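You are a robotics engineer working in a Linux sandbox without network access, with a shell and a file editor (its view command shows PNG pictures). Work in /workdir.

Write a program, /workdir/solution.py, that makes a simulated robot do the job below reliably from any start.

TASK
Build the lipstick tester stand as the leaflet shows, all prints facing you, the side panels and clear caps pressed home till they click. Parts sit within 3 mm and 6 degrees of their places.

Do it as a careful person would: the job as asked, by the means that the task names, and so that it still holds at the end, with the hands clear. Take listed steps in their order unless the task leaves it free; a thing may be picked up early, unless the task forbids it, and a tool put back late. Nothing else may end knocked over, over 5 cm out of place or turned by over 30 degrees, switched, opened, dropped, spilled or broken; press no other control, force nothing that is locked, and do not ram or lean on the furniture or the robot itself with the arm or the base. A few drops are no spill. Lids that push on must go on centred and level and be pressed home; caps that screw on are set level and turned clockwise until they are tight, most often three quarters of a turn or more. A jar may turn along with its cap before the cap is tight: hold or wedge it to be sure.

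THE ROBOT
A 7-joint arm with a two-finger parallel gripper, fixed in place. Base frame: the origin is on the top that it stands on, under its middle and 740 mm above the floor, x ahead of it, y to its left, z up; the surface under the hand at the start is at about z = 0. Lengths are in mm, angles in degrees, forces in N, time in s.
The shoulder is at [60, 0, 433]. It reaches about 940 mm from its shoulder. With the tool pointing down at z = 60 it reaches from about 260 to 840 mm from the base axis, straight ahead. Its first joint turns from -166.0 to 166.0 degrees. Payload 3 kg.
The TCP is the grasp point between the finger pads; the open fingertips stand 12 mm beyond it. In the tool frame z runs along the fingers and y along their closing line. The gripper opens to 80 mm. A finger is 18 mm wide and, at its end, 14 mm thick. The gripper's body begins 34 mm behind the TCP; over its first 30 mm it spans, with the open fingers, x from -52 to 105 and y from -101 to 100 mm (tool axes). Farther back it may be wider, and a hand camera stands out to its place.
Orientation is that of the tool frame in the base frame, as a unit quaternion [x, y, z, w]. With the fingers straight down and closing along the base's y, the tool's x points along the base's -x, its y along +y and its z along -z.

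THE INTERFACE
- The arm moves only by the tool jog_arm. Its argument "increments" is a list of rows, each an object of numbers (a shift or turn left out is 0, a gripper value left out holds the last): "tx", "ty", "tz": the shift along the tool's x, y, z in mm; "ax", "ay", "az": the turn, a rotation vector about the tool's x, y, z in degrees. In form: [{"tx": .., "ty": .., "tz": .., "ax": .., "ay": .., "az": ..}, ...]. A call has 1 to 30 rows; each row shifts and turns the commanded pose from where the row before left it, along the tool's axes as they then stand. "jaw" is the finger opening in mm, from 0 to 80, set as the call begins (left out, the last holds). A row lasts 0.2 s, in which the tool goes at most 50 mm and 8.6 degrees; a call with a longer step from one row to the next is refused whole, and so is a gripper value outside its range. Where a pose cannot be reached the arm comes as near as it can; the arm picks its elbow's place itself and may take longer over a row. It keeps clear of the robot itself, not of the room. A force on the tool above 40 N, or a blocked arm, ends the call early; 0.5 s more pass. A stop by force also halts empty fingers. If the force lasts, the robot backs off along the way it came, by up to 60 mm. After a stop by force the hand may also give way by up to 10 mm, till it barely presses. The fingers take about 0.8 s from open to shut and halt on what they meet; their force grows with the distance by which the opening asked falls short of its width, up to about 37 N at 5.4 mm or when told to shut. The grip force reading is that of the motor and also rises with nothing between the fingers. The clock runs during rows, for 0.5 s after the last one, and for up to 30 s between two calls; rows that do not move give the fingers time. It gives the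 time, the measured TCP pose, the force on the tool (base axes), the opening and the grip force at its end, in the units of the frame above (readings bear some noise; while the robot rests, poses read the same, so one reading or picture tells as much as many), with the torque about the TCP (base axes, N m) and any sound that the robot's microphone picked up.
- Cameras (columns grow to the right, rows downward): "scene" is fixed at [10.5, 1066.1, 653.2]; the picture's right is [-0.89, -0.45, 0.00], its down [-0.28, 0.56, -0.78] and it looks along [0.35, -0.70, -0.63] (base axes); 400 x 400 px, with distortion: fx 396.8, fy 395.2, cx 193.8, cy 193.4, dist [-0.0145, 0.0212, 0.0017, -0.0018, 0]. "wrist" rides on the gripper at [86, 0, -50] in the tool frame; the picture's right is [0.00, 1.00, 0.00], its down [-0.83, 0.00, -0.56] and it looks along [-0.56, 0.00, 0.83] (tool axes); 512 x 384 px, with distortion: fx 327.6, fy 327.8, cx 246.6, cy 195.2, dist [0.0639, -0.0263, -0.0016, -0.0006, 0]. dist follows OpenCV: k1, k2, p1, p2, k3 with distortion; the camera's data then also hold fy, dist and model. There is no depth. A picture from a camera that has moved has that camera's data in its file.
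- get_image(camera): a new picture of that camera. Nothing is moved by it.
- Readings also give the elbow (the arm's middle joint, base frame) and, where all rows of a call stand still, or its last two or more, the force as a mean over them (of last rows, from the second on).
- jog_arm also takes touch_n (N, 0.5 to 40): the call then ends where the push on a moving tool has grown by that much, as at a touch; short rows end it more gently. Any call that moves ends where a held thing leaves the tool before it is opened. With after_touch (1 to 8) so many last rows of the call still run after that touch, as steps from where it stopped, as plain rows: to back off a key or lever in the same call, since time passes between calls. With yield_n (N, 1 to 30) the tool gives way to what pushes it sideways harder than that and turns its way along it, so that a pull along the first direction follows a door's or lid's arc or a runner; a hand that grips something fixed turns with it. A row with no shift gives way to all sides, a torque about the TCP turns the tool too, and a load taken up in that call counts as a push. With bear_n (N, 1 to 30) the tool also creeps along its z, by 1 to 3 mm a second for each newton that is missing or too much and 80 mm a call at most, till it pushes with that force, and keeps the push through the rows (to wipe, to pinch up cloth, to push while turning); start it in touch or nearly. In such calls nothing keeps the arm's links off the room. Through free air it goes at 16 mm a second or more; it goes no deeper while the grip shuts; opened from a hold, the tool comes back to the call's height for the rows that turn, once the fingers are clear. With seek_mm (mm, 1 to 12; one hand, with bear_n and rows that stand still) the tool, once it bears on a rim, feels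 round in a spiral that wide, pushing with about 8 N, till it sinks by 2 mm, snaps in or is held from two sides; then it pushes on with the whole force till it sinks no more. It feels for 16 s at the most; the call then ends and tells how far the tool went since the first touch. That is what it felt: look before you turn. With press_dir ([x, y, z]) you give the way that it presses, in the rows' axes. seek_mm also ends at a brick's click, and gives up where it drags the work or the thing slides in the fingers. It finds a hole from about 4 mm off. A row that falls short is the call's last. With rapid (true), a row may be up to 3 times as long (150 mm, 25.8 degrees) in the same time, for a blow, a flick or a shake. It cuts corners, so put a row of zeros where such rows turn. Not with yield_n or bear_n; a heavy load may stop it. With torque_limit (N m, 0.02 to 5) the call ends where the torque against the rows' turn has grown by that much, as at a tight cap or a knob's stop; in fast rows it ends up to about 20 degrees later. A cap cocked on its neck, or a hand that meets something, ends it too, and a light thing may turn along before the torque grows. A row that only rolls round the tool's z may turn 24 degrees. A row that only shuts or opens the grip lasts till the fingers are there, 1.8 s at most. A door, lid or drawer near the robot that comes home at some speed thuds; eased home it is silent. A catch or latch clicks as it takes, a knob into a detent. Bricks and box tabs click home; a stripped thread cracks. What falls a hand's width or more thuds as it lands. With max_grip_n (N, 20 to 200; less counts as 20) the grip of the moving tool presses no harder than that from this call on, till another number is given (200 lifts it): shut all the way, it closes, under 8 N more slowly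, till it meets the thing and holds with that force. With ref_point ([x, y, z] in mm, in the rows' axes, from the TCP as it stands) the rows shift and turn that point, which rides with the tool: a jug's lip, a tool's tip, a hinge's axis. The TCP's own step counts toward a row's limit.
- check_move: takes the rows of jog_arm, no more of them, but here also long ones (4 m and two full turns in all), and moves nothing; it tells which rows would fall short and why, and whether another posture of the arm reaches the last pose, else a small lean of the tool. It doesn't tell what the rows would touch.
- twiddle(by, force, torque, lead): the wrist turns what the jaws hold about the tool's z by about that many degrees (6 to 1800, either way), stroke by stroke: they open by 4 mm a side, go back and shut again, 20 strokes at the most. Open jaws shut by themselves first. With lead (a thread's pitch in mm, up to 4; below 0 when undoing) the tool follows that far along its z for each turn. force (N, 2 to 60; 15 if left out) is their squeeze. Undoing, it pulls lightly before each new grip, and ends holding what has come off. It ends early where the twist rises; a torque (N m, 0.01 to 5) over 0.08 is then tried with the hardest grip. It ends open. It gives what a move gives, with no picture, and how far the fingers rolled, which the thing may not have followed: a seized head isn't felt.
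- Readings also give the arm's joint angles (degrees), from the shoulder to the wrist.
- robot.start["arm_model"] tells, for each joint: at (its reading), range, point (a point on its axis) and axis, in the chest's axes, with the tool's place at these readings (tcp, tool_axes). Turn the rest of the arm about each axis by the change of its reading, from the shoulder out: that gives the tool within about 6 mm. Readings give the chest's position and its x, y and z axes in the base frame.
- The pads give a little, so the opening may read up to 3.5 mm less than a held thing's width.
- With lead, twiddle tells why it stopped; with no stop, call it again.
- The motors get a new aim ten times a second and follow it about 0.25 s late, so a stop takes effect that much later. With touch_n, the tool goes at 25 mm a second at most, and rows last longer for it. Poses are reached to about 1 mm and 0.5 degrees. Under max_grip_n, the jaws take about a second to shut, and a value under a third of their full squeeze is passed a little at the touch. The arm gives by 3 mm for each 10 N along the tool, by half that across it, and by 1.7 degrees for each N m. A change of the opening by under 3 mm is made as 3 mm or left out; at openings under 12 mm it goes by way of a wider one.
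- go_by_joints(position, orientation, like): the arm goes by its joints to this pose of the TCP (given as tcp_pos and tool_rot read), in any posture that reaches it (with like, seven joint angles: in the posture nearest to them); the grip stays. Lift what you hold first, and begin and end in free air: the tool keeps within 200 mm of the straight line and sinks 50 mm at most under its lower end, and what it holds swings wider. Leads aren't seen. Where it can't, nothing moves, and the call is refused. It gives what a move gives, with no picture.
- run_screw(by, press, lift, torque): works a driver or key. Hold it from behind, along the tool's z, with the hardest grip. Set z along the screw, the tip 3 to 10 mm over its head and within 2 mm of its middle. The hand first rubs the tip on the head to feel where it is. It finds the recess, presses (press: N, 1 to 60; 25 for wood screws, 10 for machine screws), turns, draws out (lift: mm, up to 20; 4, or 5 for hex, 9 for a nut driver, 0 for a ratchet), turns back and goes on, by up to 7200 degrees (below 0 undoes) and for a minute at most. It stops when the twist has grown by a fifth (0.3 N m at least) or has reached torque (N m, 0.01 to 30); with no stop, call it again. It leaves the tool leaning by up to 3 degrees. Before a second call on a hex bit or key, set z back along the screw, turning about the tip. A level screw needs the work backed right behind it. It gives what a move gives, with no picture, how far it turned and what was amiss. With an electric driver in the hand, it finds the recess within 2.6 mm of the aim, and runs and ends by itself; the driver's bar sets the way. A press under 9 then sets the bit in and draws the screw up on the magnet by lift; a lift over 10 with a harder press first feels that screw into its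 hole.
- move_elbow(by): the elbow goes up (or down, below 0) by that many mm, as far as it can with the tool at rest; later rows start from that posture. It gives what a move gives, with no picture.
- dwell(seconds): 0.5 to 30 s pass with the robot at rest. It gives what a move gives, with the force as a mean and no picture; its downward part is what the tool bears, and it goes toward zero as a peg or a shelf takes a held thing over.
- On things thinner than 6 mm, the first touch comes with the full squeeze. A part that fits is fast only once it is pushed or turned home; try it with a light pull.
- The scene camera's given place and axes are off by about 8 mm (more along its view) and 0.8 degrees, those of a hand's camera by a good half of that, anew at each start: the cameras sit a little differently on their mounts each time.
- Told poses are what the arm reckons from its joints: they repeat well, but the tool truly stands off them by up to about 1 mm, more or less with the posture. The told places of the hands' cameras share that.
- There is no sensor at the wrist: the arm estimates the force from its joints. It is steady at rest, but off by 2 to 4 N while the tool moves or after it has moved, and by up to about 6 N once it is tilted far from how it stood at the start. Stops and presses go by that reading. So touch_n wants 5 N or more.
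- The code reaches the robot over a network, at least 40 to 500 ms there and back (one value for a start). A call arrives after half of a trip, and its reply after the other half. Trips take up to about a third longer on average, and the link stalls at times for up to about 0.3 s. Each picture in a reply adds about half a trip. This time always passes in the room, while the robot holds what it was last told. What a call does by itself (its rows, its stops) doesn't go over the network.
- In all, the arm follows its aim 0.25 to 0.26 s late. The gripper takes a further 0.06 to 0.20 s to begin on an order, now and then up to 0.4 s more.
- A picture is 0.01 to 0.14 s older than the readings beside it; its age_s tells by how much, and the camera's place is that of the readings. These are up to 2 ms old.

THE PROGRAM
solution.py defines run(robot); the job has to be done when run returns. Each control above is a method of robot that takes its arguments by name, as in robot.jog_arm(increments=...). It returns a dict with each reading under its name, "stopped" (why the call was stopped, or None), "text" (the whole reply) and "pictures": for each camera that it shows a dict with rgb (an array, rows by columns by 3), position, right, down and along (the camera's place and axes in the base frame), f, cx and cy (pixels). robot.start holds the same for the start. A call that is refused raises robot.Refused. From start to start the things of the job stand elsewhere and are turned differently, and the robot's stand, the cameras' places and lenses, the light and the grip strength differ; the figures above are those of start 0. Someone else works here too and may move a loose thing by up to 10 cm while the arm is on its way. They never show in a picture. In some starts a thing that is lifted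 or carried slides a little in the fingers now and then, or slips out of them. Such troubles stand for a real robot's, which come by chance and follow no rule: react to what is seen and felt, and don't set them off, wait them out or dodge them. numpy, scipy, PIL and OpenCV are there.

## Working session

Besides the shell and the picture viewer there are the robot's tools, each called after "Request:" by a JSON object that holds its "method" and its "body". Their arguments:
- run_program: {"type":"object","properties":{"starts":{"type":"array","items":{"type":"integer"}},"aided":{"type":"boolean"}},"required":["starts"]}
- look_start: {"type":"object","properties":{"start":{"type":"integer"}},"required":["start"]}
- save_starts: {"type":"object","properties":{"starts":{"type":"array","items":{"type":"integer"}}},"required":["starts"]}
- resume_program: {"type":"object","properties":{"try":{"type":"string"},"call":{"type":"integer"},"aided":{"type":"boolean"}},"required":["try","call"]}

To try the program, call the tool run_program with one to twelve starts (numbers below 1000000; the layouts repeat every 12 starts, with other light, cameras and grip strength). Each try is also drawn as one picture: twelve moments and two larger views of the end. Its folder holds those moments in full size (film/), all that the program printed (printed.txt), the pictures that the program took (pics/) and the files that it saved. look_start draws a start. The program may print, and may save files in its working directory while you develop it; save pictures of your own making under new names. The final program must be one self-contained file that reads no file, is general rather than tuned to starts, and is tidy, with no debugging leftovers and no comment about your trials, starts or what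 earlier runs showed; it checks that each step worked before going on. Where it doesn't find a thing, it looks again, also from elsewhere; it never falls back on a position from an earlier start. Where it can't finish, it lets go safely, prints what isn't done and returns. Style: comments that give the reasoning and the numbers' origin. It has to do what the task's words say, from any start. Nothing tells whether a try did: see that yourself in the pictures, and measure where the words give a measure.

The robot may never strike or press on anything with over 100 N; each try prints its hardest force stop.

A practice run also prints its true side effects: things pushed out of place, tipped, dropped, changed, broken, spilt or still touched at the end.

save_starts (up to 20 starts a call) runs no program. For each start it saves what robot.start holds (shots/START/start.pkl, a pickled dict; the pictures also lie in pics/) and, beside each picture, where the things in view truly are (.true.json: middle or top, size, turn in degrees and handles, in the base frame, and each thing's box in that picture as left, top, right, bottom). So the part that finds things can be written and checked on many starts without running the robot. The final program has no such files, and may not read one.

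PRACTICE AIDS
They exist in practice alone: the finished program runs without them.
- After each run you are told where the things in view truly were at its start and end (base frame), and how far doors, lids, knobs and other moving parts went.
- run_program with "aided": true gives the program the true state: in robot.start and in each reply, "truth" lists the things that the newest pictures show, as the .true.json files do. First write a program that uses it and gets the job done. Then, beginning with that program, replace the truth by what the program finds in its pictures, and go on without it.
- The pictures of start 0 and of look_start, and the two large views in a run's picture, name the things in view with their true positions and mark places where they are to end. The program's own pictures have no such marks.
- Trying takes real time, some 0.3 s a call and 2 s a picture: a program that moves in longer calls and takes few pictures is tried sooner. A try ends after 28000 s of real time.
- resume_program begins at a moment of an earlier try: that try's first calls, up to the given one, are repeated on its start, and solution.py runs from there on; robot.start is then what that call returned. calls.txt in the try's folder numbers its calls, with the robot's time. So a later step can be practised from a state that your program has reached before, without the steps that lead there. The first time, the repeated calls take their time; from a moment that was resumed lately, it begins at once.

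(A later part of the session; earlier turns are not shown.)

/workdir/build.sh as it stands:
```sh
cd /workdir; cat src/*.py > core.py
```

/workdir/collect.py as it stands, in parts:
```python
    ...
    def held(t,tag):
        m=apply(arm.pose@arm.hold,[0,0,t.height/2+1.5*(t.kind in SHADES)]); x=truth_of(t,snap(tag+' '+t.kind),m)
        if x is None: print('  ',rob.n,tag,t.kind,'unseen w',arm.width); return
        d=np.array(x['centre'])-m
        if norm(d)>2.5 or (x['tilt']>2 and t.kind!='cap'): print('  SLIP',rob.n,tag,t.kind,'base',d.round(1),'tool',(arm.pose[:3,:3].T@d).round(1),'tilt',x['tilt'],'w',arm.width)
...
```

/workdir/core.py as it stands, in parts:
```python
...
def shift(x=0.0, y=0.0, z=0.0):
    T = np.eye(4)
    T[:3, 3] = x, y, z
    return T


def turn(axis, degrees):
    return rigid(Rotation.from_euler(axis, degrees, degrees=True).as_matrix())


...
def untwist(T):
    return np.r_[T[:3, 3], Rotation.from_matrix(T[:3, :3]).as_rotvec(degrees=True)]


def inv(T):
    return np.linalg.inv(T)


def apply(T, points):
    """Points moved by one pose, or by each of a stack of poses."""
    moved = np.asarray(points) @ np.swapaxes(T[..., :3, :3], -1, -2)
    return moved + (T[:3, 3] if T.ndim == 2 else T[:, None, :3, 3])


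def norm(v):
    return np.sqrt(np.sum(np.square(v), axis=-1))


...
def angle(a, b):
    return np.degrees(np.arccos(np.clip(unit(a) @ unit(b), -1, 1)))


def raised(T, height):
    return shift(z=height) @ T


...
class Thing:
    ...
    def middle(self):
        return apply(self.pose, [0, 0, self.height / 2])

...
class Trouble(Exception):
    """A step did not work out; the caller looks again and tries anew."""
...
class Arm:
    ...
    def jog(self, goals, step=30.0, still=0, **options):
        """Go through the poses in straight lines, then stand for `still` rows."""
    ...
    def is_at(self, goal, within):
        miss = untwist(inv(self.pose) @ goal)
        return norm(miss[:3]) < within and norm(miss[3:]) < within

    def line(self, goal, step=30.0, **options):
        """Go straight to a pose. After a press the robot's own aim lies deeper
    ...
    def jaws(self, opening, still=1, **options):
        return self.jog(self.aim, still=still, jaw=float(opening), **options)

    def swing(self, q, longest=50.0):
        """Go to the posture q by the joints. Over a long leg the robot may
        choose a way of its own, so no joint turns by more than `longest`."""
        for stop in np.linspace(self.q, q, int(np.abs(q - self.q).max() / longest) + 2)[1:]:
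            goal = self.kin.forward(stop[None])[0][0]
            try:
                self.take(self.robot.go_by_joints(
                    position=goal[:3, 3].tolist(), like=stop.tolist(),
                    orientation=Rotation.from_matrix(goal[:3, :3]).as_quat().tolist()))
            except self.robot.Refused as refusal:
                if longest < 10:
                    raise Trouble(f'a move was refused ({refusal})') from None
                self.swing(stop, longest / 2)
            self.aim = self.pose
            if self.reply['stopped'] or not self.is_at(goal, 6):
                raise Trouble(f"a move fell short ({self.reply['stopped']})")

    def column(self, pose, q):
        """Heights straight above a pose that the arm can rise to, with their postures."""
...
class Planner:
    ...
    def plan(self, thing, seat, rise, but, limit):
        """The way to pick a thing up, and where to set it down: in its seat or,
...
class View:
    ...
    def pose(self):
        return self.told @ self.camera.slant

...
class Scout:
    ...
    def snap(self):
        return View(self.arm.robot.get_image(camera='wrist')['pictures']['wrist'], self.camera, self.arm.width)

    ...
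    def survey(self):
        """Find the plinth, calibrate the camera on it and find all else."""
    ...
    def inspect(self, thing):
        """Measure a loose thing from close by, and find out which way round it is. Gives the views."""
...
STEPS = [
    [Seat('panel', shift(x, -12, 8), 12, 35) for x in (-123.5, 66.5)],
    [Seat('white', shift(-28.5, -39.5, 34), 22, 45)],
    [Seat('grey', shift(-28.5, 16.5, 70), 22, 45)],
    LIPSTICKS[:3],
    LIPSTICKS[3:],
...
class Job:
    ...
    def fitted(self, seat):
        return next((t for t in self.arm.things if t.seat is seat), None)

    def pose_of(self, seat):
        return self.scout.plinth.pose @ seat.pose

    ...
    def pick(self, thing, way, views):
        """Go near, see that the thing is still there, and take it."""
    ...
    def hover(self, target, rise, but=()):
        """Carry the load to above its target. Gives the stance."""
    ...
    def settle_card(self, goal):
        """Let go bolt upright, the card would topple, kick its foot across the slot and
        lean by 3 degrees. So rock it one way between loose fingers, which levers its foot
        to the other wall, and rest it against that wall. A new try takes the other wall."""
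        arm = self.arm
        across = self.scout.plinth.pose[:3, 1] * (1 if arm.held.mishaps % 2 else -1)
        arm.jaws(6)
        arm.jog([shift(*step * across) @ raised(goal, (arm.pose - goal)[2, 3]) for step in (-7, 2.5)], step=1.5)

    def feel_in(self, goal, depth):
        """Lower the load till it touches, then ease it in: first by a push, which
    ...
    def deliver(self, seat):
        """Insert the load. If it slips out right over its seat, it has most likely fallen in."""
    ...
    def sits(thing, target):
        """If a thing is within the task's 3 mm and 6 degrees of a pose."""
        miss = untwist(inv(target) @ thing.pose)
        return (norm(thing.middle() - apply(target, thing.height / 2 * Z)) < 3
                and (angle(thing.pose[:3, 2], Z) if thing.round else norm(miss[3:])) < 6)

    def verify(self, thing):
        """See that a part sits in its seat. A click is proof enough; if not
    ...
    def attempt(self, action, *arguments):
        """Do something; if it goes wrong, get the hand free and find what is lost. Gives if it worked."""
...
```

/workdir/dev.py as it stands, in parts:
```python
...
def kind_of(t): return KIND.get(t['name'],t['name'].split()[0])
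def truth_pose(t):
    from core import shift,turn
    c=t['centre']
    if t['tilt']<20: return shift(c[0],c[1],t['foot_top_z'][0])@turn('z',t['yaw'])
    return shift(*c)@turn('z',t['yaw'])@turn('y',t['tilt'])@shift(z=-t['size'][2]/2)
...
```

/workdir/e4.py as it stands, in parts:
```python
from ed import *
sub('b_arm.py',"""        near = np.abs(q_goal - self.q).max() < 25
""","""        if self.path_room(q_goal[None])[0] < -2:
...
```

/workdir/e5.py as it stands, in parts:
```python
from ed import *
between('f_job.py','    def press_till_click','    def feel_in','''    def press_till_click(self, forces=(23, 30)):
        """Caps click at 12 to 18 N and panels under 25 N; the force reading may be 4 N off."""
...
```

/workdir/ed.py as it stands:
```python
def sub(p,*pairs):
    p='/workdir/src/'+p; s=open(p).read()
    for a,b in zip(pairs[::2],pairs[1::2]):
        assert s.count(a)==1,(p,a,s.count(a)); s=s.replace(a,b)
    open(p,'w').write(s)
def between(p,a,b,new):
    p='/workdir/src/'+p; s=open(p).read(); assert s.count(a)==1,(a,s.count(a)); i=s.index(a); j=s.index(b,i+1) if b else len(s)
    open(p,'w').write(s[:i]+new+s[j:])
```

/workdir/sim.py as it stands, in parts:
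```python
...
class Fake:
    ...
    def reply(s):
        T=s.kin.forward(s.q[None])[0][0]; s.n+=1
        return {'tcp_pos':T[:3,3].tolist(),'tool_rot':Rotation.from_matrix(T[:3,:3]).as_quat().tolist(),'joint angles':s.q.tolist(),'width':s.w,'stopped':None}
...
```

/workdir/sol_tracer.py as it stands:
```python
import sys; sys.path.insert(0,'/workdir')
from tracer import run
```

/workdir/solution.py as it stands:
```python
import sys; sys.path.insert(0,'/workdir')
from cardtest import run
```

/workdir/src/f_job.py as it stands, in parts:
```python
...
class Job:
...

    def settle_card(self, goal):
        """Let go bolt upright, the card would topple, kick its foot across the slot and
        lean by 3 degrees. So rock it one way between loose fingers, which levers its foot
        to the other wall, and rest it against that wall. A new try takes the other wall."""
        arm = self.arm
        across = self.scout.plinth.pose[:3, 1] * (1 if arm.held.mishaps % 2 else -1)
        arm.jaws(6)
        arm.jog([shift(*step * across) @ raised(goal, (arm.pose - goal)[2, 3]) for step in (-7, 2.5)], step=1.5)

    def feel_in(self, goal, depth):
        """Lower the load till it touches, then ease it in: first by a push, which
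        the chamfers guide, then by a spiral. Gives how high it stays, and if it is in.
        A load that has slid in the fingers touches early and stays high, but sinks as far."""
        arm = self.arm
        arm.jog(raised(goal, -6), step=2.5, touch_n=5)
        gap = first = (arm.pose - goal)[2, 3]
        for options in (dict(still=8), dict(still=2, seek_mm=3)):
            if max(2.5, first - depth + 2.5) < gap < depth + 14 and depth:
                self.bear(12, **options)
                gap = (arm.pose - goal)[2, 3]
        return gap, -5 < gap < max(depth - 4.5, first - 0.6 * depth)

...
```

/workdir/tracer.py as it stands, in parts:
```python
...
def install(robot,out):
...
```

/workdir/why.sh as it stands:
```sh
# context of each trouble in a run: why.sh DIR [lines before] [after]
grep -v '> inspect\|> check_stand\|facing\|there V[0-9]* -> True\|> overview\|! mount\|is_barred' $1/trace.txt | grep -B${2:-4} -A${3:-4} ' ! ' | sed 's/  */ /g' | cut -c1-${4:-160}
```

```bash
cd /workdir; for s in 49 52 53; do echo == $s; cat runs/037_start$s/printed.txt; sh why.sh runs/037_start$s 7 9 200 | head -44; done
```

```text
== 49
Looking again: the cap is not where it should be.
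Looking again: the cap is not where it should be.
The stand is built.
calls 708 time 1208.1 cpu 207
plinth (585.7 45.6 -0.0 y-135.1)
 48 62 27 > move_aside cap(763.7 58.7 10.3 top>-145 t90)
 52 87 28 refine cap(763.7 58.7 10.3 top>-145 t90) [V52] -> 0.41 now cap(764.6 60.4 10.3 top>-144 t90)
 52 87 29 refine tray(712.2 287.7 -0.0 y-45.0) [V4 V7 V11 V13 V17 V20] -> 0.55 now tray(712.2 287.6 -0.0 y-45.1)
 52 87 29 refine coral(700.1 -2.0 0.0 y-99.0) [V4 V7 V11 V13 V17 V20] -> 0.39 now coral(700.2 -1.6 0.0 y-99.0)
 52 87 32 plan cap(764.6 60.4 10.3 top>-144 t90) (655.8 91.8 110.0 y-135.1) 55 [] -inf -> [way(c5.9 grasp(-9 0 22 lean98 c5.0) yaw120 tilt22 slack26 o59) (385.1 323.7 10.3 top>120 t90)]
 52 87 32 > pick cap(764.6 60.4 10.3 top>-144 t90) way(c5.9 grasp(-9 0 22 lean98 c5.0) yaw120 tilt22 slack26 o59) [V52]
 57 97 32 refine cap(764.6 60.4 10.3 top>-144 t90) [V57] -> 0.49 now cap(762.1 60.0 10.3 top>-144 t90)
 62 106 32 ! pick Lost the cap is not where it should be
 62 106 32 ! move_aside Lost the cap is not where it should be
 63 107 32 > find_again cap [[744.4, 47.1, 10.3]]
 75 123 35 search cap [V66 V71 V75] arr -> [cap(762.5 82.3 10.3 top>38 t90) 0.40]
 75 123 36 search cap [V66 V71 V75] arr -> [cap(762.1 82.5 11.3 top>37 t92) 0.40]
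 75 123 37 search cap [V66 V71 V75] arr -> [cap(796.9 109.1 9.5 top>-143 t87) 0.39]
 75 123 37 search cap [V66 V71 V75] arr -> [cap(762.2 82.5 11.1 top>37 t91) 0.39]
 75 123 38 > mount seat:panel(-124,-12)
 79 135 41 refine panel(292.0 -104.5 16.0 y-136.8) [V79] -> 0.42 now panel(291.6 -105.3 16.0 y-136.0)
 85 145 43 refine panel(291.6 -105.3 16.0 y-136.0) [V79 V85] -> 0.46 now panel(291.7 -105.1 16.0 y-136.6)
 85 145 44 refine panel(350.0 -49.7 16.0 y-136.6) [V4 V7 V11 V13 V17 V20] -> 0.46 now panel(349.9 -49.8 16.0 y-136.6)
--
 488 828 155 plan cap(795.6 109.0 10.4 top>-143 t90) (616.5 131.2 74.0 y-135.1) 55 [ruby(616.5 131.2 38.5 y-135.1)] 9 -> [way(c4.3 grasp(-4 0 22 lean90 c4.2) yaw-49 tilt1 slack26 o59) (420.2 379.9 10.
 488 828 155 > pick cap(795.6 109.0 10.4 top>-143 t90) way(c4.3 grasp(-4 0 22 lean90 c4.2) yaw-49 tilt1 slack26 o59) [V488]
 496 846 158 refine cap(795.6 109.0 10.4 top>-143 t90) [V496] -> 0.48 now cap(796.9 108.3 10.4 top>-143 t90)
 500 853 158 > set_down (420.2 379.9 10.3 top>60 t90)
 507 869 161 feel_in (431.2 398.9 13.9 y-26.4 t178.9) 0.00 -> [0.01 False]
 511 873 161 refine cap(420.2 379.9 10.3 top>60 t90) [V511] -> 0.04 now cap(421.8 380.4 10.3 top>62 t90)
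 514 877 162 refine cap(420.2 379.9 10.3 top>60 t90) [V511 V514] -> 0.04 now cap(421.6 379.6 10.3 top>60 t90)
 514 877 162 ! inspect Lost the cap is not where it should be
 515 878 162 > find_again cap [[431.2, 398.9, 10.4]]
 526 892 164 search cap [V518 V522 V526] arr -> [cap(445.8 369.2 10.4 top>67 t90) 0.37]
 526 892 165 search cap [V518 V522 V526] arr -> [cap(445.7 369.2 9.8 top>67 t90) 0.38]
 526 892 165 search cap [V518 V522 V526] arr -> [cap(462.7 409.6 10.3 top>-113 t91) 0.38]
 526 892 165 search cap [V518 V522 V526] arr -> [cap(445.3 369.4 9.2 top>67 t88) 0.37]
 526 892 165 > mount seat:cap(-28,-40)
 529 897 166 refine cap(766.9 186.2 10.4 top>-24 t90) [V529] -> 0.37 now cap(767.0 186.7 10.4 top>-24 t90)
 529 897 166 refine cap(807.1 169.1 10.4 top>156 t90) [V529] -> 0.37 now cap(807.1 169.1 10.4 top>156 t90)
 529 897 166 refine tray(712.2 287.7 -0.0 y-45.0) [V4 V7 V11 V13 V17 V20] -> 0.50 now tray(712.4 287.6 -0.0 y-45.0)
== 52
Looking again: the cap is not where it should be.
The stand is built.
calls 685 time 1378.5 cpu 191
plinth (577.8 39.1 -0.0 y-134.1)
 498 1001 141 refine cap(637.3 434.3 10.4 top>43 t90) [V495 V498] -> 0.45 now cap(637.3 434.2 10.4 top>43 t90)
 498 1001 141 refine cap(669.3 464.2 10.4 top>-137 t90) [V495 V498] -> 0.45 now cap(669.3 464.2 10.4 top>-137 t90)
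 498 1001 142 refine tray(711.0 289.6 0.0 y135.0) [V4 V7 V10 V13 V17 V20] -> 0.54 now tray(710.8 289.7 0.0 y135.2)
 498 1001 142 plan cap(669.3 464.2 10.4 top>-137 t90) (569.1 86.9 74.0 y-134.1) 55 [coral(569.1 86.9 38.5 y-134.1)] 9 -> [way(c1.9 grasp(-6 0 28 lean50 c1.1) yaw-137 tilt40 o33) (569.1 86.9 74.0 y-134
 498 1001 142 > pick cap(669.3 464.2 10.4 top>-137 t90) way(c1.9 grasp(-6 0 28 lean50 c1.1) yaw-137 tilt40 o33) [V495 V498]
 505 1015 143 refine cap(669.3 464.2 10.4 top>-137 t90) [V505] -> 0.43 now cap(669.1 463.3 10.4 top>-137 t90)
 509 1023 143 > insert seat:cap(-28,-40)
 513 1035 148 ! insert Lost the cap is not where it should be
 514 1036 148 > find_again cap [[594.9, 230.6, 121.9] [595.0, 249.4, 113.7]]
 527 1061 153 search cap [V518 V523 V527] arr -> [cap(690.3 170.8 10.4 top>133 t90) 0.48]
 527 1061 153 > mount seat:cap(26,-40)
 532 1070 154 refine cap(839.2 126.7 10.3 top>-49 t90) [V532] -> 0.35 now cap(839.8 126.2 10.3 top>-49 t90)
 535 1074 154 refine cap(839.8 126.2 10.3 top>-49 t90) [V532 V535] -> 0.41 now cap(839.9 125.8 10.3 top>-49 t90)
 535 1074 158 plan cap(839.9 125.8 10.3 top>-49 t90) (531.5 48.1 74.0 y-134.1) 55 [peony(531.5 48.1 38.5 y-134.1)] 9 -> [way(c5.5 grasp(-7 0 16 lean133 c4.2) yaw132 tilt43 slack2 o35) (453.0 458.3 10.
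 535 1074 158 > pick cap(839.9 125.8 10.3 top>-49 t90) way(c5.5 grasp(-7 0 16 lean133 c4.2) yaw132 tilt43 slack2 o35) [V532 V535]
 542 1091 160 refine cap(839.9 125.8 10.3 top>-49 t90) [V542] -> 0.40 now cap(839.2 125.6 10.3 top>-48 t90)
 546 1099 160 > set_down (453.0 458.3 10.3 top>-30 t90)
== 53
Looking again: the cap is not where it should be.
Looking again: the cap is not where it should be.
The stand is built.
calls 708 time 1183.2 cpu 187
plinth (409.0 342.3 -0.0 y-94.2)
 467 791 137 plan cap(212.6 711.4 10.4 top>84 t90) (375.8 427.4 74.0 y-94.3) 55 [ruby(375.8 427.4 38.5 y-94.3)] 9 -> [way(c6.1 grasp(-6 0 22 lean103 c6.0) yaw129 tilt17 slack26 o59) (19.6 491.8 10.3 t
 467 791 137 > pick cap(212.6 711.4 10.4 top>84 t90) way(c6.1 grasp(-6 0 22 lean103 c6.0) yaw129 tilt17 slack26 o59) [V467]
 471 798 137 refine cap(212.6 711.4 10.4 top>84 t90) [V471] -> 0.31 now cap(211.3 711.9 10.4 top>84 t90)
 475 804 137 > set_down (19.6 491.8 10.3 top>60 t90)
 480 815 139 feel_in (30.6 510.7 16.2 y-75.8 t162.9) 0.00 -> [0.00 False]
 485 820 139 refine cap(19.6 491.8 10.3 top>60 t90) [V485] -> 0.06 now cap(19.8 491.5 10.3 top>61 t90)
 489 825 140 refine cap(19.6 491.8 10.3 top>60 t90) [V485 V489] -> 0.07 now cap(19.9 491.6 10.3 top>60 t90)
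 489 825 140 ! inspect Lost the cap is not where it should be
 490 826 140 > find_again cap [[30.6, 510.7, 10.4]]
 500 838 142 search cap [V493 V497 V500] arr -> [cap(40.5 475.7 10.4 top>105 t90) 0.36]
 500 838 143 search cap [V493 V497 V500] arr -> [cap(29.3 517.9 9.0 top>-75 t89) 0.38]
 500 838 143 search cap [V493 V497 V500] arr -> [cap(29.4 517.8 9.0 top>-75 t90) 0.37]
 500 838 143 search cap [V493 V497 V500] arr -> [cap(29.1 517.9 8.0 top>-75 t87) 0.35]
 500 838 143 > mount seat:cap(-28,-40)
 504 844 144 refine cap(251.7 728.4 10.4 top>-37 t90) [V504] -> 0.44 now cap(250.1 728.1 10.4 top>-37 t90)
 504 844 144 refine tray(298.9 607.7 0.0 y-180.0) [V4 V6 V8 V10 V13 V15] -> 0.55 now tray(299.0 607.8 0.0 y179.9)
 504 844 144 refine cap(297.6 734.7 10.4 top>-20 t90) [V4 V6 V8 V10 V13 V15] -> 0.43 now cap(296.8 734.3 10.4 top>-19 t90)
--
 592 1002 165 feel_in (361.8 318.6 102.0 top>11 t130) 21 -> [2.10 True]
 596 1009 165 > mount seat:cap(-82,-40)
 600 1014 166 refine cap(40.6 475.6 10.4 top>105 t90) [V600] -> 0.47 now cap(39.8 475.3 10.4 top>104 t90)
 600 1014 166 plan cap(39.8 475.3 10.4 top>104 t90) (375.8 427.4 74.0 y-94.3) 55 [ruby(375.8 427.4 38.5 y-94.3)] 9 -> [way(c1.1 grasp(-6 0 28 lean50 c1.1) yaw104 tilt40 o33) (375.8 427.4 74.0 y-94.3)]
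 600 1014 166 > pick cap(39.8 475.3 10.4 top>104 t90) way(c1.1 grasp(-6 0 28 lean50 c1.1) yaw104 tilt40 o33) [V600]
 606 1023 167 refine cap(39.8 475.3 10.4 top>104 t90) [V606] -> 0.45 now cap(40.2 476.0 10.4 top>104 t90)
 610 1028 167 > insert seat:cap(-82,-40)
 613 1036 169 ! insert Lost the cap is not where it should be
 614 1037 169 > find_again cap [[218.2, 498.1, 106.9] [206.2, 500.7, 102.4]]
 625 1051 173 search cap [V617 V621 V625] arr -> [cap(98.8 441.3 10.4 top>17 t90) 0.40]
 625 1051 173 > mount seat:cap(-82,-40)
 627 1054 173 refine cap(98.8 441.3 10.4 top>17 t90) [V627] -> 0.42 now cap(97.5 441.1 10.4 top>18 t90)
 627 1054 173 refine tray(298.9 607.6 0.0 y-179.9) [V4 V6 V8 V10 V13 V15] -> 0.61 now tray(299.0 607.6 0.0 y-180.0)
 627 1054 173 plan cap(97.5 441.1 10.4 top>18 t90) (375.8 427.4 74.0 y-94.3) 55 [ruby(375.8 427.4 38.5 y-94.3)] 9 -> [way(c1.3 grasp(-6 0 28 lean50 c1.1) yaw18 tilt40 o33) (375.8 427.4 74.0 y-94.3)]
 627 1054 173 > pick cap(97.5 441.1 10.4 top>18 t90) way(c1.3 grasp(-6 0 28 lean50 c1.1) yaw18 tilt40 o33) [V627]
 633 1064 175 refine cap(97.5 441.1 10.4 top>18 t90) [V633] -> 0.47 now cap(98.9 440.7 10.4 top>18 t90)
 637 1070 175 > insert seat:cap(-82,-40)
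```

```bash
cd /workdir; cat > e6.py <<'EOF'
from ed import *
sub('b_arm.py',"""                self.swing(stop, longest / 2)
            self.aim = self.pose
            if self.reply['stopped'] or not self.is_at(goal, 6):
                raise Trouble(f"a move fell short ({self.reply['stopped']})")
""","""                self.swing(stop, longest / 2)
            arrived = not self.reply['stopped'] and self.is_at(goal, 6)
            self.aim = goal if arrived else self.pose  # later rows count from the aim, not from the reading
            if not arrived:
                raise Trouble(f"a move fell short ({self.reply['stopped']})")
""")
sub('f_job.py','''lean by 3 degrees. So rock it one way between loose fingers, which levers its foot
        to the other wall, and rest it against that wall. A new try takes the other wall."""
        arm = self.arm
        across = self.scout.plinth.pose[:3, 1] * (1 if arm.held.mishaps % 2 else -1)
        arm.jaws(6)
        arm.jog([shift(*step * across) @''','''lean by 3 degrees. So rock it forward between loose fingers, which levers its foot
        to the back wall, and then rest it against that wall."""
        arm, back = self.arm, self.scout.plinth.pose[:3, 1]
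        arm.jaws(6)
        arm.jog([shift(*step * back) @''','''        """If a thing is within the task's 3 mm and 6 degrees of a pose."""
        miss = untwist(inv(target) @ thing.pose)
        return (norm(thing.middle() - apply(target, thing.height / 2 * Z)) < 3
                and (angle(thing.pose[:3, 2], Z) if thing.round else norm(miss[3:])) < 6)
''','''        """If a thing is within the task's 3 mm and 6 degrees of a pose. Only the card
        has the play to come near that, so it leaves 0.6 mm for the camera's error."""
        miss = untwist(inv(target) @ thing.pose)
        return (norm(thing.middle() - apply(target, thing.height / 2 * Z)) < (2.4 if thing.kind == 'card' else 3)
                and (angle(thing.pose[:3, 2], Z) if thing.round else norm(miss[3:])) < 6)
''')
EOF
python3 e6.py; sh build.sh; cat ed.py; cat > cardtest.py <<'EOF'
# dev: seat the card again and again, and compare the estimate with the truth
import core,tracer,numpy as np,dev
from core import *
def run(robot):
    r=dev.Log(robot); tracer.install(r,open('trace.txt','w'))
    job=Job(r); job.scout.survey(); seat=STEPS[-1][0]; est=[]
    sits=Job.sits
    def s(thing,target):
        est.append(apply(inv(job.scout.plinth.pose),thing.middle())); return sits(thing,target)
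    Job.sits=staticmethod(s)
    def again():
        card=job.fitted(seat); views=job.scout.inspect(card); card.seat=None
        way,rest=job.planner.plan(card,job.pose_of(seat),seat.rise,[],9)
        job.pick(card,way,views); job.deliver(seat); job.verify(card)
    for k in range(9):
        ok=job.attempt(again) if job.fitted(seat) else job.attempt(job.mount,seat)
        tr={dev.kind_of(t):t for t in r.truth}
        if 'plinth' in tr and 'card' in tr:
            P=dev.truth_pose(tr['plinth'])
            if P[:2,1]@P[:2,3]<0: P=P@turn('z',180)
            print(k,ok,'true',apply(inv(P),tr['card']['centre']).round(1),'tilt',tr['card']['tilt'],'est',est[-1].round(1))
        else: print(k,ok,[t['centre'] for t in r.truth if 'card' in t['name']])
EOF
```

```text
def sub(p,*pairs):
    p='/workdir/src/'+p; s=open(p).read()
    for a,b in zip(pairs[::2],pairs[1::2]):
        assert s.count(a)==1,(p,a,s.count(a)); s=s.replace(a,b)
    open(p,'w').write(s)
def between(p,a,b,new):
    p='/workdir/src/'+p; s=open(p).read(); assert s.count(a)==1,(a,s.count(a)); i=s.index(a); j=s.index(b,i+1) if b else len(s)
    open(p,'w').write(s[:i]+new+s[j:])
```

Request:
{"method": "run_program", "body": {"starts": [39,48], "aided": true}}

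```text
start 39: the program ran to its end; ended at 434 s after 310 calls; force stops 0; side effects: none; picture: runs/039_start39/film.png
truly, at the start (base frame, mm): lipstick stand plinth middle [349.0, -391.0, 10.0], turned -180.0 degrees; white tier bar middle [331.0, -165.0, 9.0], turned 175.0 degrees; ruby tester lipstick middle [713.0, -215.0, 38.0], turned 89.0 degrees; coral tester lipstick middle [485.0, -237.0, 38.0], turned 149.0 degrees; peony tester lipstick middle [546.0, -178.0, 38.0], turned 90.0 degrees; grey tier bar middle [308.0, -252.0, 9.0], turned 178.0 degrees; violet tester lipstick middle [622.0, -468.0, 38.0], turned -132.0 degrees; cocoa tester lipstick middle [686.0, -534.0, 38.0], turned 87.0 degrees; sand tester lipstick middle [490.0, -123.0, 38.0], turned 171.0 degrees; header card middle [78.0, -364.0, 104.0], turned 179.0 degrees; applicator pot middle [177.0, -100.0, 27.0], turned 20.0 degrees; stepped side panel middle [119.0, -258.0, 58.0], turned 179.0 degrees; stepped side panel middle [39.0, -257.0, 58.0], turned 179.0 degrees; clear lipstick cap middle [732.0, -314.0, 11.0], turned -35.0 degrees; clear lipstick cap middle [541.0, -460.0, 11.0], turned 16.0 degrees; clear lipstick cap middle [613.0, -119.0, 11.0], turned 46.0 degrees
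truly, at the end (base frame, mm): lipstick stand plinth middle [349.0, -391.0, 10.0], turned -180.0 degrees; white tier bar middle [331.0, -165.0, 9.0], turned 175.0 degrees; ruby tester lipstick middle [713.0, -215.0, 38.0], turned 89.0 degrees; coral tester lipstick middle [485.0, -237.0, 38.0], turned 149.0 degrees; peony tester lipstick middle [546.0, -178.0, 38.0], turned 90.0 degrees; grey tier bar middle [308.0, -252.0, 9.0], turned 178.0 degrees; violet tester lipstick middle [622.0, -468.0, 38.0], turned -132.0 degrees; cocoa tester lipstick middle [686.0, -534.0, 38.0], turned 87.0 degrees; sand tester lipstick middle [490.0, -123.0, 38.0], turned 171.0 degrees; header card middle [378.0, -452.0, 106.0], turned -180.0 degrees; applicator pot middle [177.0, -100.0, 27.0], turned 20.0 degrees; stepped side panel middle [119.0, -258.0, 58.0], turned 179.0 degrees; stepped side panel middle [39.0, -257.0, 58.0], turned 179.0 degrees; clear lipstick cap middle [732.0, -314.0, 11.0], turned -35.0 degrees; clear lipstick cap middle [541.0, -460.0, 11.0], turned 16.0 degrees; clear lipstick cap middle [613.0, -119.0, 11.0], turned 46.0 degrees
0 True true [-29.  62. 106.] tilt 1 est [-28.5  61.6 106. ]
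1 True true [-29.  62. 106.] tilt 1 est [-27.8  62.1 106. ]
2 True true [-29.  62. 106.] tilt 1 est [-28.6  61.7 106. ]
3 True true [-29.  62. 106.] tilt 1 est [-27.8  62.  106. ]
4 True true [-29.  62. 106.] tilt 1 est [-28.8  62.4 106. ]
5 True true [-29.  62. 106.] tilt 1 est [-28.6  62.3 106. ]
6 True true [-29.  62. 106.] tilt 1 est [-28.4  62.2 106. ]
7 True true [-29.  62. 106.] tilt 1 est [-28.6  62.3 106. ]
8 True true [-29.  61. 106.] tilt 1 est [-27.9  61.8 106. ]

start 48: the program ran to its end; ended at 548 s after 347 calls; force stops 0; side effects: none; picture: runs/039_start48/film.png
truly, at the start (base frame, mm): lipstick stand plinth middle [381.0, 347.0, 10.0], turned -90.0 degrees; white tier bar middle [198.0, 327.0, 9.0], turned -88.0 degrees; ruby tester lipstick middle [164.0, 555.0, 38.0], turned 131.0 degrees; coral tester lipstick middle [135.0, 652.0, 38.0], turned 151.0 degrees; peony tester lipstick middle [482.0, 523.0, 38.0], turned -24.0 degrees; grey tier bar middle [255.0, 350.0, 9.0], turned -90.0 degrees; violet tester lipstick middle [76.0, 707.0, 38.0], turned 88.0 degrees; cocoa tester lipstick middle [434.0, 535.0, 38.0], turned 35.0 degrees; sand tester lipstick middle [280.0, 711.0, 38.0], turned -133.0 degrees; header card middle [383.0, 53.0, 104.0], turned -91.0 degrees; applicator pot middle [141.0, 489.0, 27.0], turned 25.0 degrees; stepped side panel middle [277.0, 96.0, 58.0], turned -91.0 degrees; stepped side panel middle [275.0, 16.0, 58.0], turned -91.0 degrees; clear lipstick cap middle [130.0, 401.0, 11.0], turned 172.0 degrees; clear lipstick cap middle [482.0, 402.0, 11.0], turned -71.0 degrees; clear lipstick cap middle [534.0, 572.0, 11.0], turned -161.0 degrees
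truly, at the end (base frame, mm): lipstick stand plinth middle [381.0, 347.0, 10.0], turned -90.0 degrees; white tier bar middle [198.0, 327.0, 9.0], turned -88.0 degrees; ruby tester lipstick middle [164.0, 555.0, 38.0], turned 131.0 degrees; coral tester lipstick middle [135.0, 652.0, 38.0], turned 151.0 degrees; peony tester lipstick middle [482.0, 523.0, 38.0], turned -24.0 degrees; grey tier bar middle [255.0, 350.0, 9.0], turned -90.0 degrees; violet tester lipstick middle [76.0, 707.0, 38.0], turned 88.0 degrees; cocoa tester lipstick middle [434.0, 535.0, 38.0], turned 35.0 degrees; sand tester lipstick middle [280.0, 711.0, 38.0], turned -133.0 degrees; header card middle [443.0, 375.0, 106.0], turned -90.0 degrees; applicator pot middle [141.0, 489.0, 27.0], turned 25.0 degrees; stepped side panel middle [277.0, 96.0, 58.0], turned -91.0 degrees; stepped side panel middle [275.0, 16.0, 58.0], turned -91.0 degrees; clear lipstick cap middle [130.0, 401.0, 11.0], turned 172.0 degrees; clear lipstick cap middle [534.0, 572.0, 11.0], turned -161.0 degrees; clear lipstick cap middle [232.0, 494.0, 11.0], turned 163.0 degrees
0 True true [-29.  58. 106.] tilt 1 est [-29.2  58.7 106. ]
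1 True true [-28.  62. 106.] tilt 1 est [-28.4  62.3 106. ]
2 True true [-28.  62. 106.] tilt 1 est [-29.1  62.2 106. ]
3 True true [-29.  61. 106.] tilt 1 est [-29.1  61.9 106. ]
4 True true [-28.  62. 106.] tilt 1 est [-28.4  62.2 106. ]
5 True true [-28.  62. 106.] tilt 1 est [-28.2  62.  106. ]
6 True true [-28.  61. 106.] tilt 1 est [-28.9  61.7 106. ]
7 True true [-28.  61. 106.] tilt 1 est [-28.4  61.8 106. ]
8 True true [-28.  62. 106.] tilt 1 est [-28.3  62.1 106. ]
```

```bash
cd /workdir; python3 - <<'EOF'
from ed import *
sub('f_job.py','for step in (-7, 2.5)]','for step in (-10, 2.5)]')
EOF
sh build.sh
```

```text
(no output)
```

Request:
{"method": "run_program", "body": {"starts": [39,45], "aided": true}}

```text
start 39: the program ran to its end; ended at 501 s after 348 calls; force stops 0; side effects: none; picture: runs/040_start39/film.png
truly, at the start (base frame, mm): lipstick stand plinth middle [349.0, -391.0, 10.0], turned -180.0 degrees; white tier bar middle [331.0, -165.0, 9.0], turned 175.0 degrees; ruby tester lipstick middle [713.0, -215.0, 38.0], turned 89.0 degrees; coral tester lipstick middle [485.0, -237.0, 38.0], turned 149.0 degrees; peony tester lipstick middle [546.0, -178.0, 38.0], turned 90.0 degrees; grey tier bar middle [308.0, -252.0, 9.0], turned 178.0 degrees; violet tester lipstick middle [622.0, -468.0, 38.0], turned -132.0 degrees; cocoa tester lipstick middle [686.0, -534.0, 38.0], turned 87.0 degrees; sand tester lipstick middle [490.0, -123.0, 38.0], turned 171.0 degrees; header card middle [78.0, -364.0, 104.0], turned 179.0 degrees; applicator pot middle [177.0, -100.0, 27.0], turned 20.0 degrees; stepped side panel middle [119.0, -258.0, 58.0], turned 179.0 degrees; stepped side panel middle [39.0,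 -257.0, 58.0], turned 179.0 degrees; clear lipstick cap middle [732.0, -314.0, 11.0], turned -35.0 degrees; clear lipstick cap middle [541.0, -460.0, 11.0], turned 16.0 degrees; clear lipstick cap middle [613.0, -119.0, 11.0], turned 46.0 degrees
truly, at the end (base frame, mm): lipstick stand plinth middle [349.0, -391.0, 10.0], turned -180.0 degrees; white tier bar middle [331.0, -165.0, 9.0], turned 175.0 degrees; ruby tester lipstick middle [713.0, -215.0, 38.0], turned 89.0 degrees; coral tester lipstick middle [485.0, -237.0, 38.0], turned 149.0 degrees; peony tester lipstick middle [546.0, -178.0, 38.0], turned 90.0 degrees; grey tier bar middle [308.0, -252.0, 9.0], turned 178.0 degrees; violet tester lipstick middle [622.0, -468.0, 38.0], turned -132.0 degrees; cocoa tester lipstick middle [686.0, -534.0, 38.0], turned 87.0 degrees; sand tester lipstick middle [490.0, -123.0, 38.0], turned 171.0 degrees; header card middle [378.0, -452.0, 106.0], turned -180.0 degrees; applicator pot middle [177.0, -100.0, 27.0], turned 20.0 degrees; stepped side panel middle [119.0, -258.0, 58.0], turned 179.0 degrees; stepped side panel middle [39.0, -257.0, 58.0], turned 179.0 degrees; clear lipstick cap middle [732.0, -314.0, 11.0], turned -35.0 degrees; clear lipstick cap middle [541.0, -460.0, 11.0], turned 16.0 degrees; clear lipstick cap middle [613.0, -119.0, 11.0], turned 46.0 degrees
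Trying again: the card does not sit well.
0 False true [-29.  62. 106.] tilt 1 est [-28.7  62.6 106. ]
1 True true [-29.  62. 106.] tilt 1 est [-28.5  62.1 106. ]
2 True true [-29.  62. 106.] tilt 1 est [-28.6  62.4 106. ]
Trying again: the card does not sit well.
3 False true [-29.  62. 106.] tilt 1 est [-28.3  62.7 106. ]
Trying again: the card does not sit well.
4 False true [-29.  65. 106.] tilt 3 est [-28.8  65.5 105.8]
Trying again: it does not go in.
5 False true [-30.  65. 106.] tilt 3 est [-28.7  65.3 107.6]
6 True true [-30.  61. 106.] tilt 0 est [-28.8  61.1 106. ]
7 True true [-29.  61. 106.] tilt 0 est [-28.3  61.7 106. ]
8 True true [-29.  61. 106.] tilt 0 est [-28.   61.7 106. ]

start 45: the program ran to its end; ended at 561 s after 363 calls; force stops 0; side effects: none; picture: runs/040_start45/film.png
truly, at the start (base frame, mm): lipstick stand plinth middle [447.0, -331.0, 10.0], turned 180.0 degrees; white tier bar middle [418.0, -118.0, 9.0], turned 178.0 degrees; ruby tester lipstick middle [693.0, -38.0, 38.0], turned 80.0 degrees; coral tester lipstick middle [622.0, -156.0, 38.0], turned -180.0 degrees; peony tester lipstick middle [467.0, -28.0, 38.0], turned -63.0 degrees; grey tier bar middle [396.0, -199.0, 9.0], turned 173.0 degrees; violet tester lipstick middle [551.0, -179.0, 38.0], turned -73.0 degrees; cocoa tester lipstick middle [603.0, -204.0, 38.0], turned -25.0 degrees; sand tester lipstick middle [689.0, -405.0, 38.0], turned -99.0 degrees; header card middle [138.0, -390.0, 104.0], turned 179.0 degrees; applicator pot middle [261.0, -25.0, 27.0], turned -179.0 degrees; stepped side panel middle [180.0, -284.0, 58.0], turned 179.0 degrees; stepped side panel middle [100.0, -282.0, 58.0], turned 179.0 degrees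; clear lipstick cap middle [815.0, -264.0, 11.0], turned -125.0 degrees; clear lipstick cap middle [567.0, -444.0, 11.0], turned 7.0 degrees; clear lipstick cap middle [629.0, -391.0, 11.0], turned -32.0 degrees
truly, at the end (base frame, mm): lipstick stand plinth middle [447.0, -331.0, 10.0], turned -180.0 degrees; white tier bar middle [418.0, -118.0, 9.0], turned 178.0 degrees; ruby tester lipstick middle [693.0, -38.0, 38.0], turned 80.0 degrees; coral tester lipstick middle [622.0, -156.0, 38.0], turned -180.0 degrees; peony tester lipstick middle [467.0, -28.0, 38.0], turned -63.0 degrees; grey tier bar middle [396.0, -199.0, 9.0], turned 173.0 degrees; violet tester lipstick middle [551.0, -179.0, 38.0], turned -73.0 degrees; cocoa tester lipstick middle [603.0, -204.0, 38.0], turned -25.0 degrees; sand tester lipstick middle [689.0, -405.0, 38.0], turned -99.0 degrees; header card middle [475.0, -392.0, 106.0], turned -180.0 degrees; applicator pot middle [261.0, -25.0, 27.0], turned -179.0 degrees; stepped side panel middle [180.0, -284.0, 58.0], turned 179.0 degrees; stepped side panel middle [100.0, -282.0, 58.0], turned 179.0 degrees; clear lipstick cap middle [815.0, -264.0, 11.0], turned -125.0 degrees; clear lipstick cap middle [567.0, -444.0, 11.0], turned 7.0 degrees; clear lipstick cap middle [629.0, -391.0, 11.0], turned -32.0 degrees
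0 True true [-28.  60. 106.] tilt 0 est [-28.4  60.9 106. ]
1 True true [-28.  62. 106.] tilt 1 est [-28.7  61.6 106. ]
2 True true [-28.  61. 106.] tilt 1 est [-28.9  61.7 106. ]
Trying again: the card does not sit well.
3 False true [-28.  65. 106.] tilt 3 est [-28.2  64.8 105.9]
Trying again: it does not go in.
4 False true [-28.  65. 106.] tilt 3 est [-28.   64.4 107.5]
5 True true [-28.  62. 106.] tilt 1 est [-28.7  62.1 106. ]
6 True true [-28.  58. 106.] tilt 1 est [-27.7  58.1 106. ]
7 True true [-28.  62. 106.] tilt 1 est [-28.8  61.8 106. ]
8 True true [-28.  61. 106.] tilt 1 est [-28.9  61.5 106. ]
```

```bash
cd /workdir; python3 - <<'EOF'
from ed import *
sub('f_job.py','for step in (-10, 2.5)]','for step in (-7, 2.5)]')
EOF
sh build.sh; cat > cardtest2.py <<'EOF'
# dev: variants of settling the card
import core,tracer,numpy as np,dev
from core import *
def run(robot):
    r=dev.Log(robot); tracer.install(r,open('trace.txt','w'))
    job=Job(r); job.scout.survey(); seat=STEPS[-1][0]; arm=job.arm
    for k in range(4):
        if job.attempt(job.mount,seat): break
    card=job.fitted(seat); views=job.scout.inspect(card); card.seat=None
    way,rest=job.planner.plan(card,job.pose_of(seat),seat.rise,[],9)
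    job.pick(card,way,views); st=job.hover(job.pose_of(seat),seat.rise); job.scout.snap(); goal=st.pose; job.feel_in(goal,14); arm.held=None
    back=job.scout.plinth.pose[:3,1]
    def y():
        tr={dev.kind_of(t):t for t in r.truth}; P=dev.truth_pose(tr['plinth'])
        if P[:2,1]@P[:2,3]<0: P=P@turn('z',180)
        return int(round(apply(inv(P),tr['card']['centre'])[1]-60))
    res={}
    V=[(-7,2.5,1.5),(-7,1.2,1.5),(-7,0,1.5),(-7,1.2,.7),(-8.5,1.2,.7),(-5,1.2,.7)]
    for rep in range(7):
        for v in V:
            s=[y()]; arm.jaws(6); s.append(y())
            for step in v[:2]: arm.jog(shift(*step*back)@goal,step=v[2]); s.append(y())
            arm.jaws(15,still=5); s.append(y()); res.setdefault(v,[]).append(s)
            arm.jog(goal); arm.jaws(0,max_grip_n=200); arm.line(raised(goal,8)); job.feel_in(goal,14)
    for v in V: print(v,' '.join('%d,%d,%d,%d>%d'%tuple(s) for s in res[v]))
EOF
printf "import sys; sys.path.insert(0,'/workdir')\nfrom cardtest2 import run\n" > solution.py
```

```text
(no output)
```

Request:
{"method": "run_program", "body": {"starts": [39,45], "aided": true}}

```text
start 39: the program ran to its end; ended at 705 s after 434 calls; force stops 0; side effects: lip header is still touched; picture: runs/041_start39/film.png
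truly, at the start (base frame, mm): lipstick stand plinth middle [349.0, -391.0, 10.0], turned -180.0 degrees; white tier bar middle [331.0, -165.0, 9.0], turned 175.0 degrees; ruby tester lipstick middle [713.0, -215.0, 38.0], turned 89.0 degrees; coral tester lipstick middle [485.0, -237.0, 38.0], turned 149.0 degrees; peony tester lipstick middle [546.0, -178.0, 38.0], turned 90.0 degrees; grey tier bar middle [308.0, -252.0, 9.0], turned 178.0 degrees; violet tester lipstick middle [622.0, -468.0, 38.0], turned -132.0 degrees; cocoa tester lipstick middle [686.0, -534.0, 38.0], turned 87.0 degrees; sand tester lipstick middle [490.0, -123.0, 38.0], turned 171.0 degrees; header card middle [78.0, -364.0, 104.0], turned 179.0 degrees; applicator pot middle [177.0, -100.0, 27.0], turned 20.0 degrees; stepped side panel middle [119.0, -258.0, 58.0], turned 179.0 degrees; stepped side panel middle [39.0, -257.0, 58.0], turned 179.0 degrees; clear lipstick cap middle [732.0, -314.0, 11.0], turned -35.0 degrees; clear lipstick cap middle [541.0, -460.0, 11.0], turned 16.0 degrees; clear lipstick cap middle [613.0, -119.0, 11.0], turned 46.0 degrees
truly, at the end (base frame, mm): lipstick stand plinth middle [349.0, -391.0, 10.0], turned -180.0 degrees; white tier bar middle [331.0, -165.0, 9.0], turned 175.0 degrees; ruby tester lipstick middle [713.0, -215.0, 38.0], turned 89.0 degrees; coral tester lipstick middle [485.0, -237.0, 38.0], turned 149.0 degrees; peony tester lipstick middle [546.0, -178.0, 38.0], turned 90.0 degrees; grey tier bar middle [308.0, -252.0, 9.0], turned 178.0 degrees; violet tester lipstick middle [622.0, -468.0, 38.0], turned -132.0 degrees; cocoa tester lipstick middle [686.0, -534.0, 38.0], turned 87.0 degrees; sand tester lipstick middle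 [490.0, -123.0, 38.0], turned 171.0 degrees; header card middle [378.0, -451.0, 106.0], turned -180.0 degrees; applicator pot middle [177.0, -100.0, 27.0], turned 20.0 degrees; stepped side panel middle [119.0, -258.0, 58.0], turned 179.0 degrees; stepped side panel middle [39.0, -257.0, 58.0], turned 179.0 degrees; clear lipstick cap middle [732.0, -314.0, 11.0], turned -35.0 degrees; clear lipstick cap middle [541.0, -460.0, 11.0], turned 16.0 degrees; clear lipstick cap middle [613.0, -119.0, 11.0], turned 46.0 degrees
(-7, 2.5, 1.5) 0,1,-4,1>3 0,0,-3,2>2 0,0,-4,2>2 0,-1,-3,2>2 0,-1,-3,2>2 0,0,-3,1>1 0,1,-3,2>2
(-7, 1.2, 1.5) 0,-1,-4,0>1 0,0,-4,1>-2 0,1,-4,0>4 0,0,-3,0>4 1,1,-4,1>4 0,1,-3,1>-3 1,0,-3,0>4
(-7, 0, 1.5) 0,0,-3,-1>-3 1,0,-4,-1>-4 0,-1,-4,-1>-4 0,0,-4,1>-3 0,-1,-3,1>3 0,-1,-3,0>-3 0,0,-4,-1>-3
(-7, 1.2, 0.7) 0,0,-4,1>2 0,-1,-4,2>2 0,-1,-3,1>2 0,0,-4,0>0 0,1,-4,0>4 0,0,-3,2>2 0,0,-3,2>2
(-8.5, 1.2, 0.7) 0,0,-4,0>0 0,0,-4,1>1 0,1,-4,0>4 0,1,-4,1>0 0,1,-4,0>-3 0,0,-4,0>2 1,1,-4,1>2
(-5, 1.2, 0.7) 1,1,-3,1>4 0,0,-2,1>3 0,0,-2,1>3 0,0,-3,0>0 0,1,-3,1>-3 0,1,-2,1>4 0,0,-3,0>4

start 45: the program ran to its end; ended at 698 s after 436 calls; force stops 0; side effects: lip header is still touched; picture: runs/041_start45/film.png
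truly, at the start (base frame, mm): lipstick stand plinth middle [447.0, -331.0, 10.0], turned 180.0 degrees; white tier bar middle [418.0, -118.0, 9.0], turned 178.0 degrees; ruby tester lipstick middle [693.0, -38.0, 38.0], turned 80.0 degrees; coral tester lipstick middle [622.0, -156.0, 38.0], turned -180.0 degrees; peony tester lipstick middle [467.0, -28.0, 38.0], turned -63.0 degrees; grey tier bar middle [396.0, -199.0, 9.0], turned 173.0 degrees; violet tester lipstick middle [551.0, -179.0, 38.0], turned -73.0 degrees; cocoa tester lipstick middle [603.0, -204.0, 38.0], turned -25.0 degrees; sand tester lipstick middle [689.0, -405.0, 38.0], turned -99.0 degrees; header card middle [138.0, -390.0, 104.0], turned 179.0 degrees; applicator pot middle [261.0, -25.0, 27.0], turned -179.0 degrees; stepped side panel middle [180.0, -284.0, 58.0], turned 179.0 degrees; stepped side panel middle [100.0, -282.0, 58.0], turned 179.0 degrees; clear lipstick cap middle [815.0, -264.0, 11.0], turned -125.0 degrees; clear lipstick cap middle [567.0, -444.0, 11.0], turned 7.0 degrees; clear lipstick cap middle [629.0, -391.0, 11.0], turned -32.0 degrees
truly, at the end (base frame, mm): lipstick stand plinth middle [446.0, -331.0, 10.0], turned -180.0 degrees; white tier bar middle [418.0, -118.0, 9.0], turned 178.0 degrees; ruby tester lipstick middle [693.0, -38.0, 38.0], turned 80.0 degrees; coral tester lipstick middle [622.0, -156.0, 38.0], turned -180.0 degrees; peony tester lipstick middle [467.0, -28.0, 38.0], turned -63.0 degrees; grey tier bar middle [396.0, -199.0, 9.0], turned 173.0 degrees; violet tester lipstick middle [551.0, -179.0, 38.0], turned -73.0 degrees; cocoa tester lipstick middle [603.0, -204.0, 38.0], turned -25.0 degrees; sand tester lipstick middle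 [689.0, -405.0, 38.0], turned -99.0 degrees; header card middle [475.0, -391.0, 106.0], turned -180.0 degrees; applicator pot middle [261.0, -25.0, 27.0], turned -179.0 degrees; stepped side panel middle [180.0, -284.0, 58.0], turned 179.0 degrees; stepped side panel middle [100.0, -282.0, 58.0], turned 179.0 degrees; clear lipstick cap middle [815.0, -264.0, 11.0], turned -125.0 degrees; clear lipstick cap middle [567.0, -444.0, 11.0], turned 7.0 degrees; clear lipstick cap middle [629.0, -391.0, 11.0], turned -32.0 degrees
(-7, 2.5, 1.5) -1,-1,-4,1>2 -1,-1,-4,0>4 0,-1,-5,1>1 0,-1,-4,1>2 -1,-1,-4,1>1 -1,-1,-4,0>4 0,-2,-5,0>-3
(-7, 1.2, 1.5) 0,0,-4,0>0 -1,-1,-4,1>3 0,-1,-4,1>1 -1,-1,-5,1>1 0,-1,-4,-1>3 0,0,-4,-1>-3 -1,-1,-4,1>-3
(-7, 0, 1.5) -1,0,-4,-1>-4 0,0,-4,-1>-4 -1,0,-5,-2>-4 0,0,-4,-1>-4 -1,-2,-5,-1>-4 -1,-2,-5,-1>-4 0,-2,-4,-1>-4
(-7, 1.2, 0.7) -1,-1,-4,1>3 0,-2,-4,0>4 0,-1,-5,0>-3 0,0,-4,1>-3 -1,-2,-4,0>-3 0,-1,-4,-1>-3 0,-2,-5,-1>-4
(-8.5, 1.2, 0.7) 0,-1,-5,-1>-4 0,-1,-5,-1>-4 -1,-1,-5,-1>-4 -1,-1,-5,0>4 -1,-1,-5,-1>-3 -1,-1,-5,-1>-4 -1,-1,-5,1>-3
(-5, 1.2, 0.7) -1,-1,-3,-1>-4 -1,-1,-3,0>4 0,0,-3,1>-3 0,-1,-3,-1>3 0,-2,-3,1>3 0,-1,-3,0>-3 -1,-2,-3,-1>-3
```

```bash
cd /workdir; python3 - <<'EOF'
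from ed import *
between('f_job.py','    def settle_card','    def feel_in','''    def settle_card(self, goal):
        """Let go bolt upright, the card would topple, kick its foot across the slot and
        lean by 3 degrees. So rock it forward between loose fingers, which levers its foot
        to the back wall, and then rest it against that wall at about 1 degree. The push
        for that is right to a millimetre only, so a new try makes it longer or shorter."""
        arm, back = self.arm, self.scout.plinth.pose[:3, 1]
        push, here = (2.0, 2.8, 3.6)[arm.held.mishaps % 3], raised(goal, (arm.pose - goal)[2, 3])
        arm.jaws(6)
        arm.jog([shift(*-7 * back) @ here, shift(*push * back) @ here], step=1.5)

''')
sub('f_job.py',"so it leaves 0.6 mm for","so it leaves 0.5 mm for","(2.4 if thing.kind","(2.5 if thing.kind")
EOF
sh build.sh; cp sol_tracer.py solution.py
```

```text
(no output)
```

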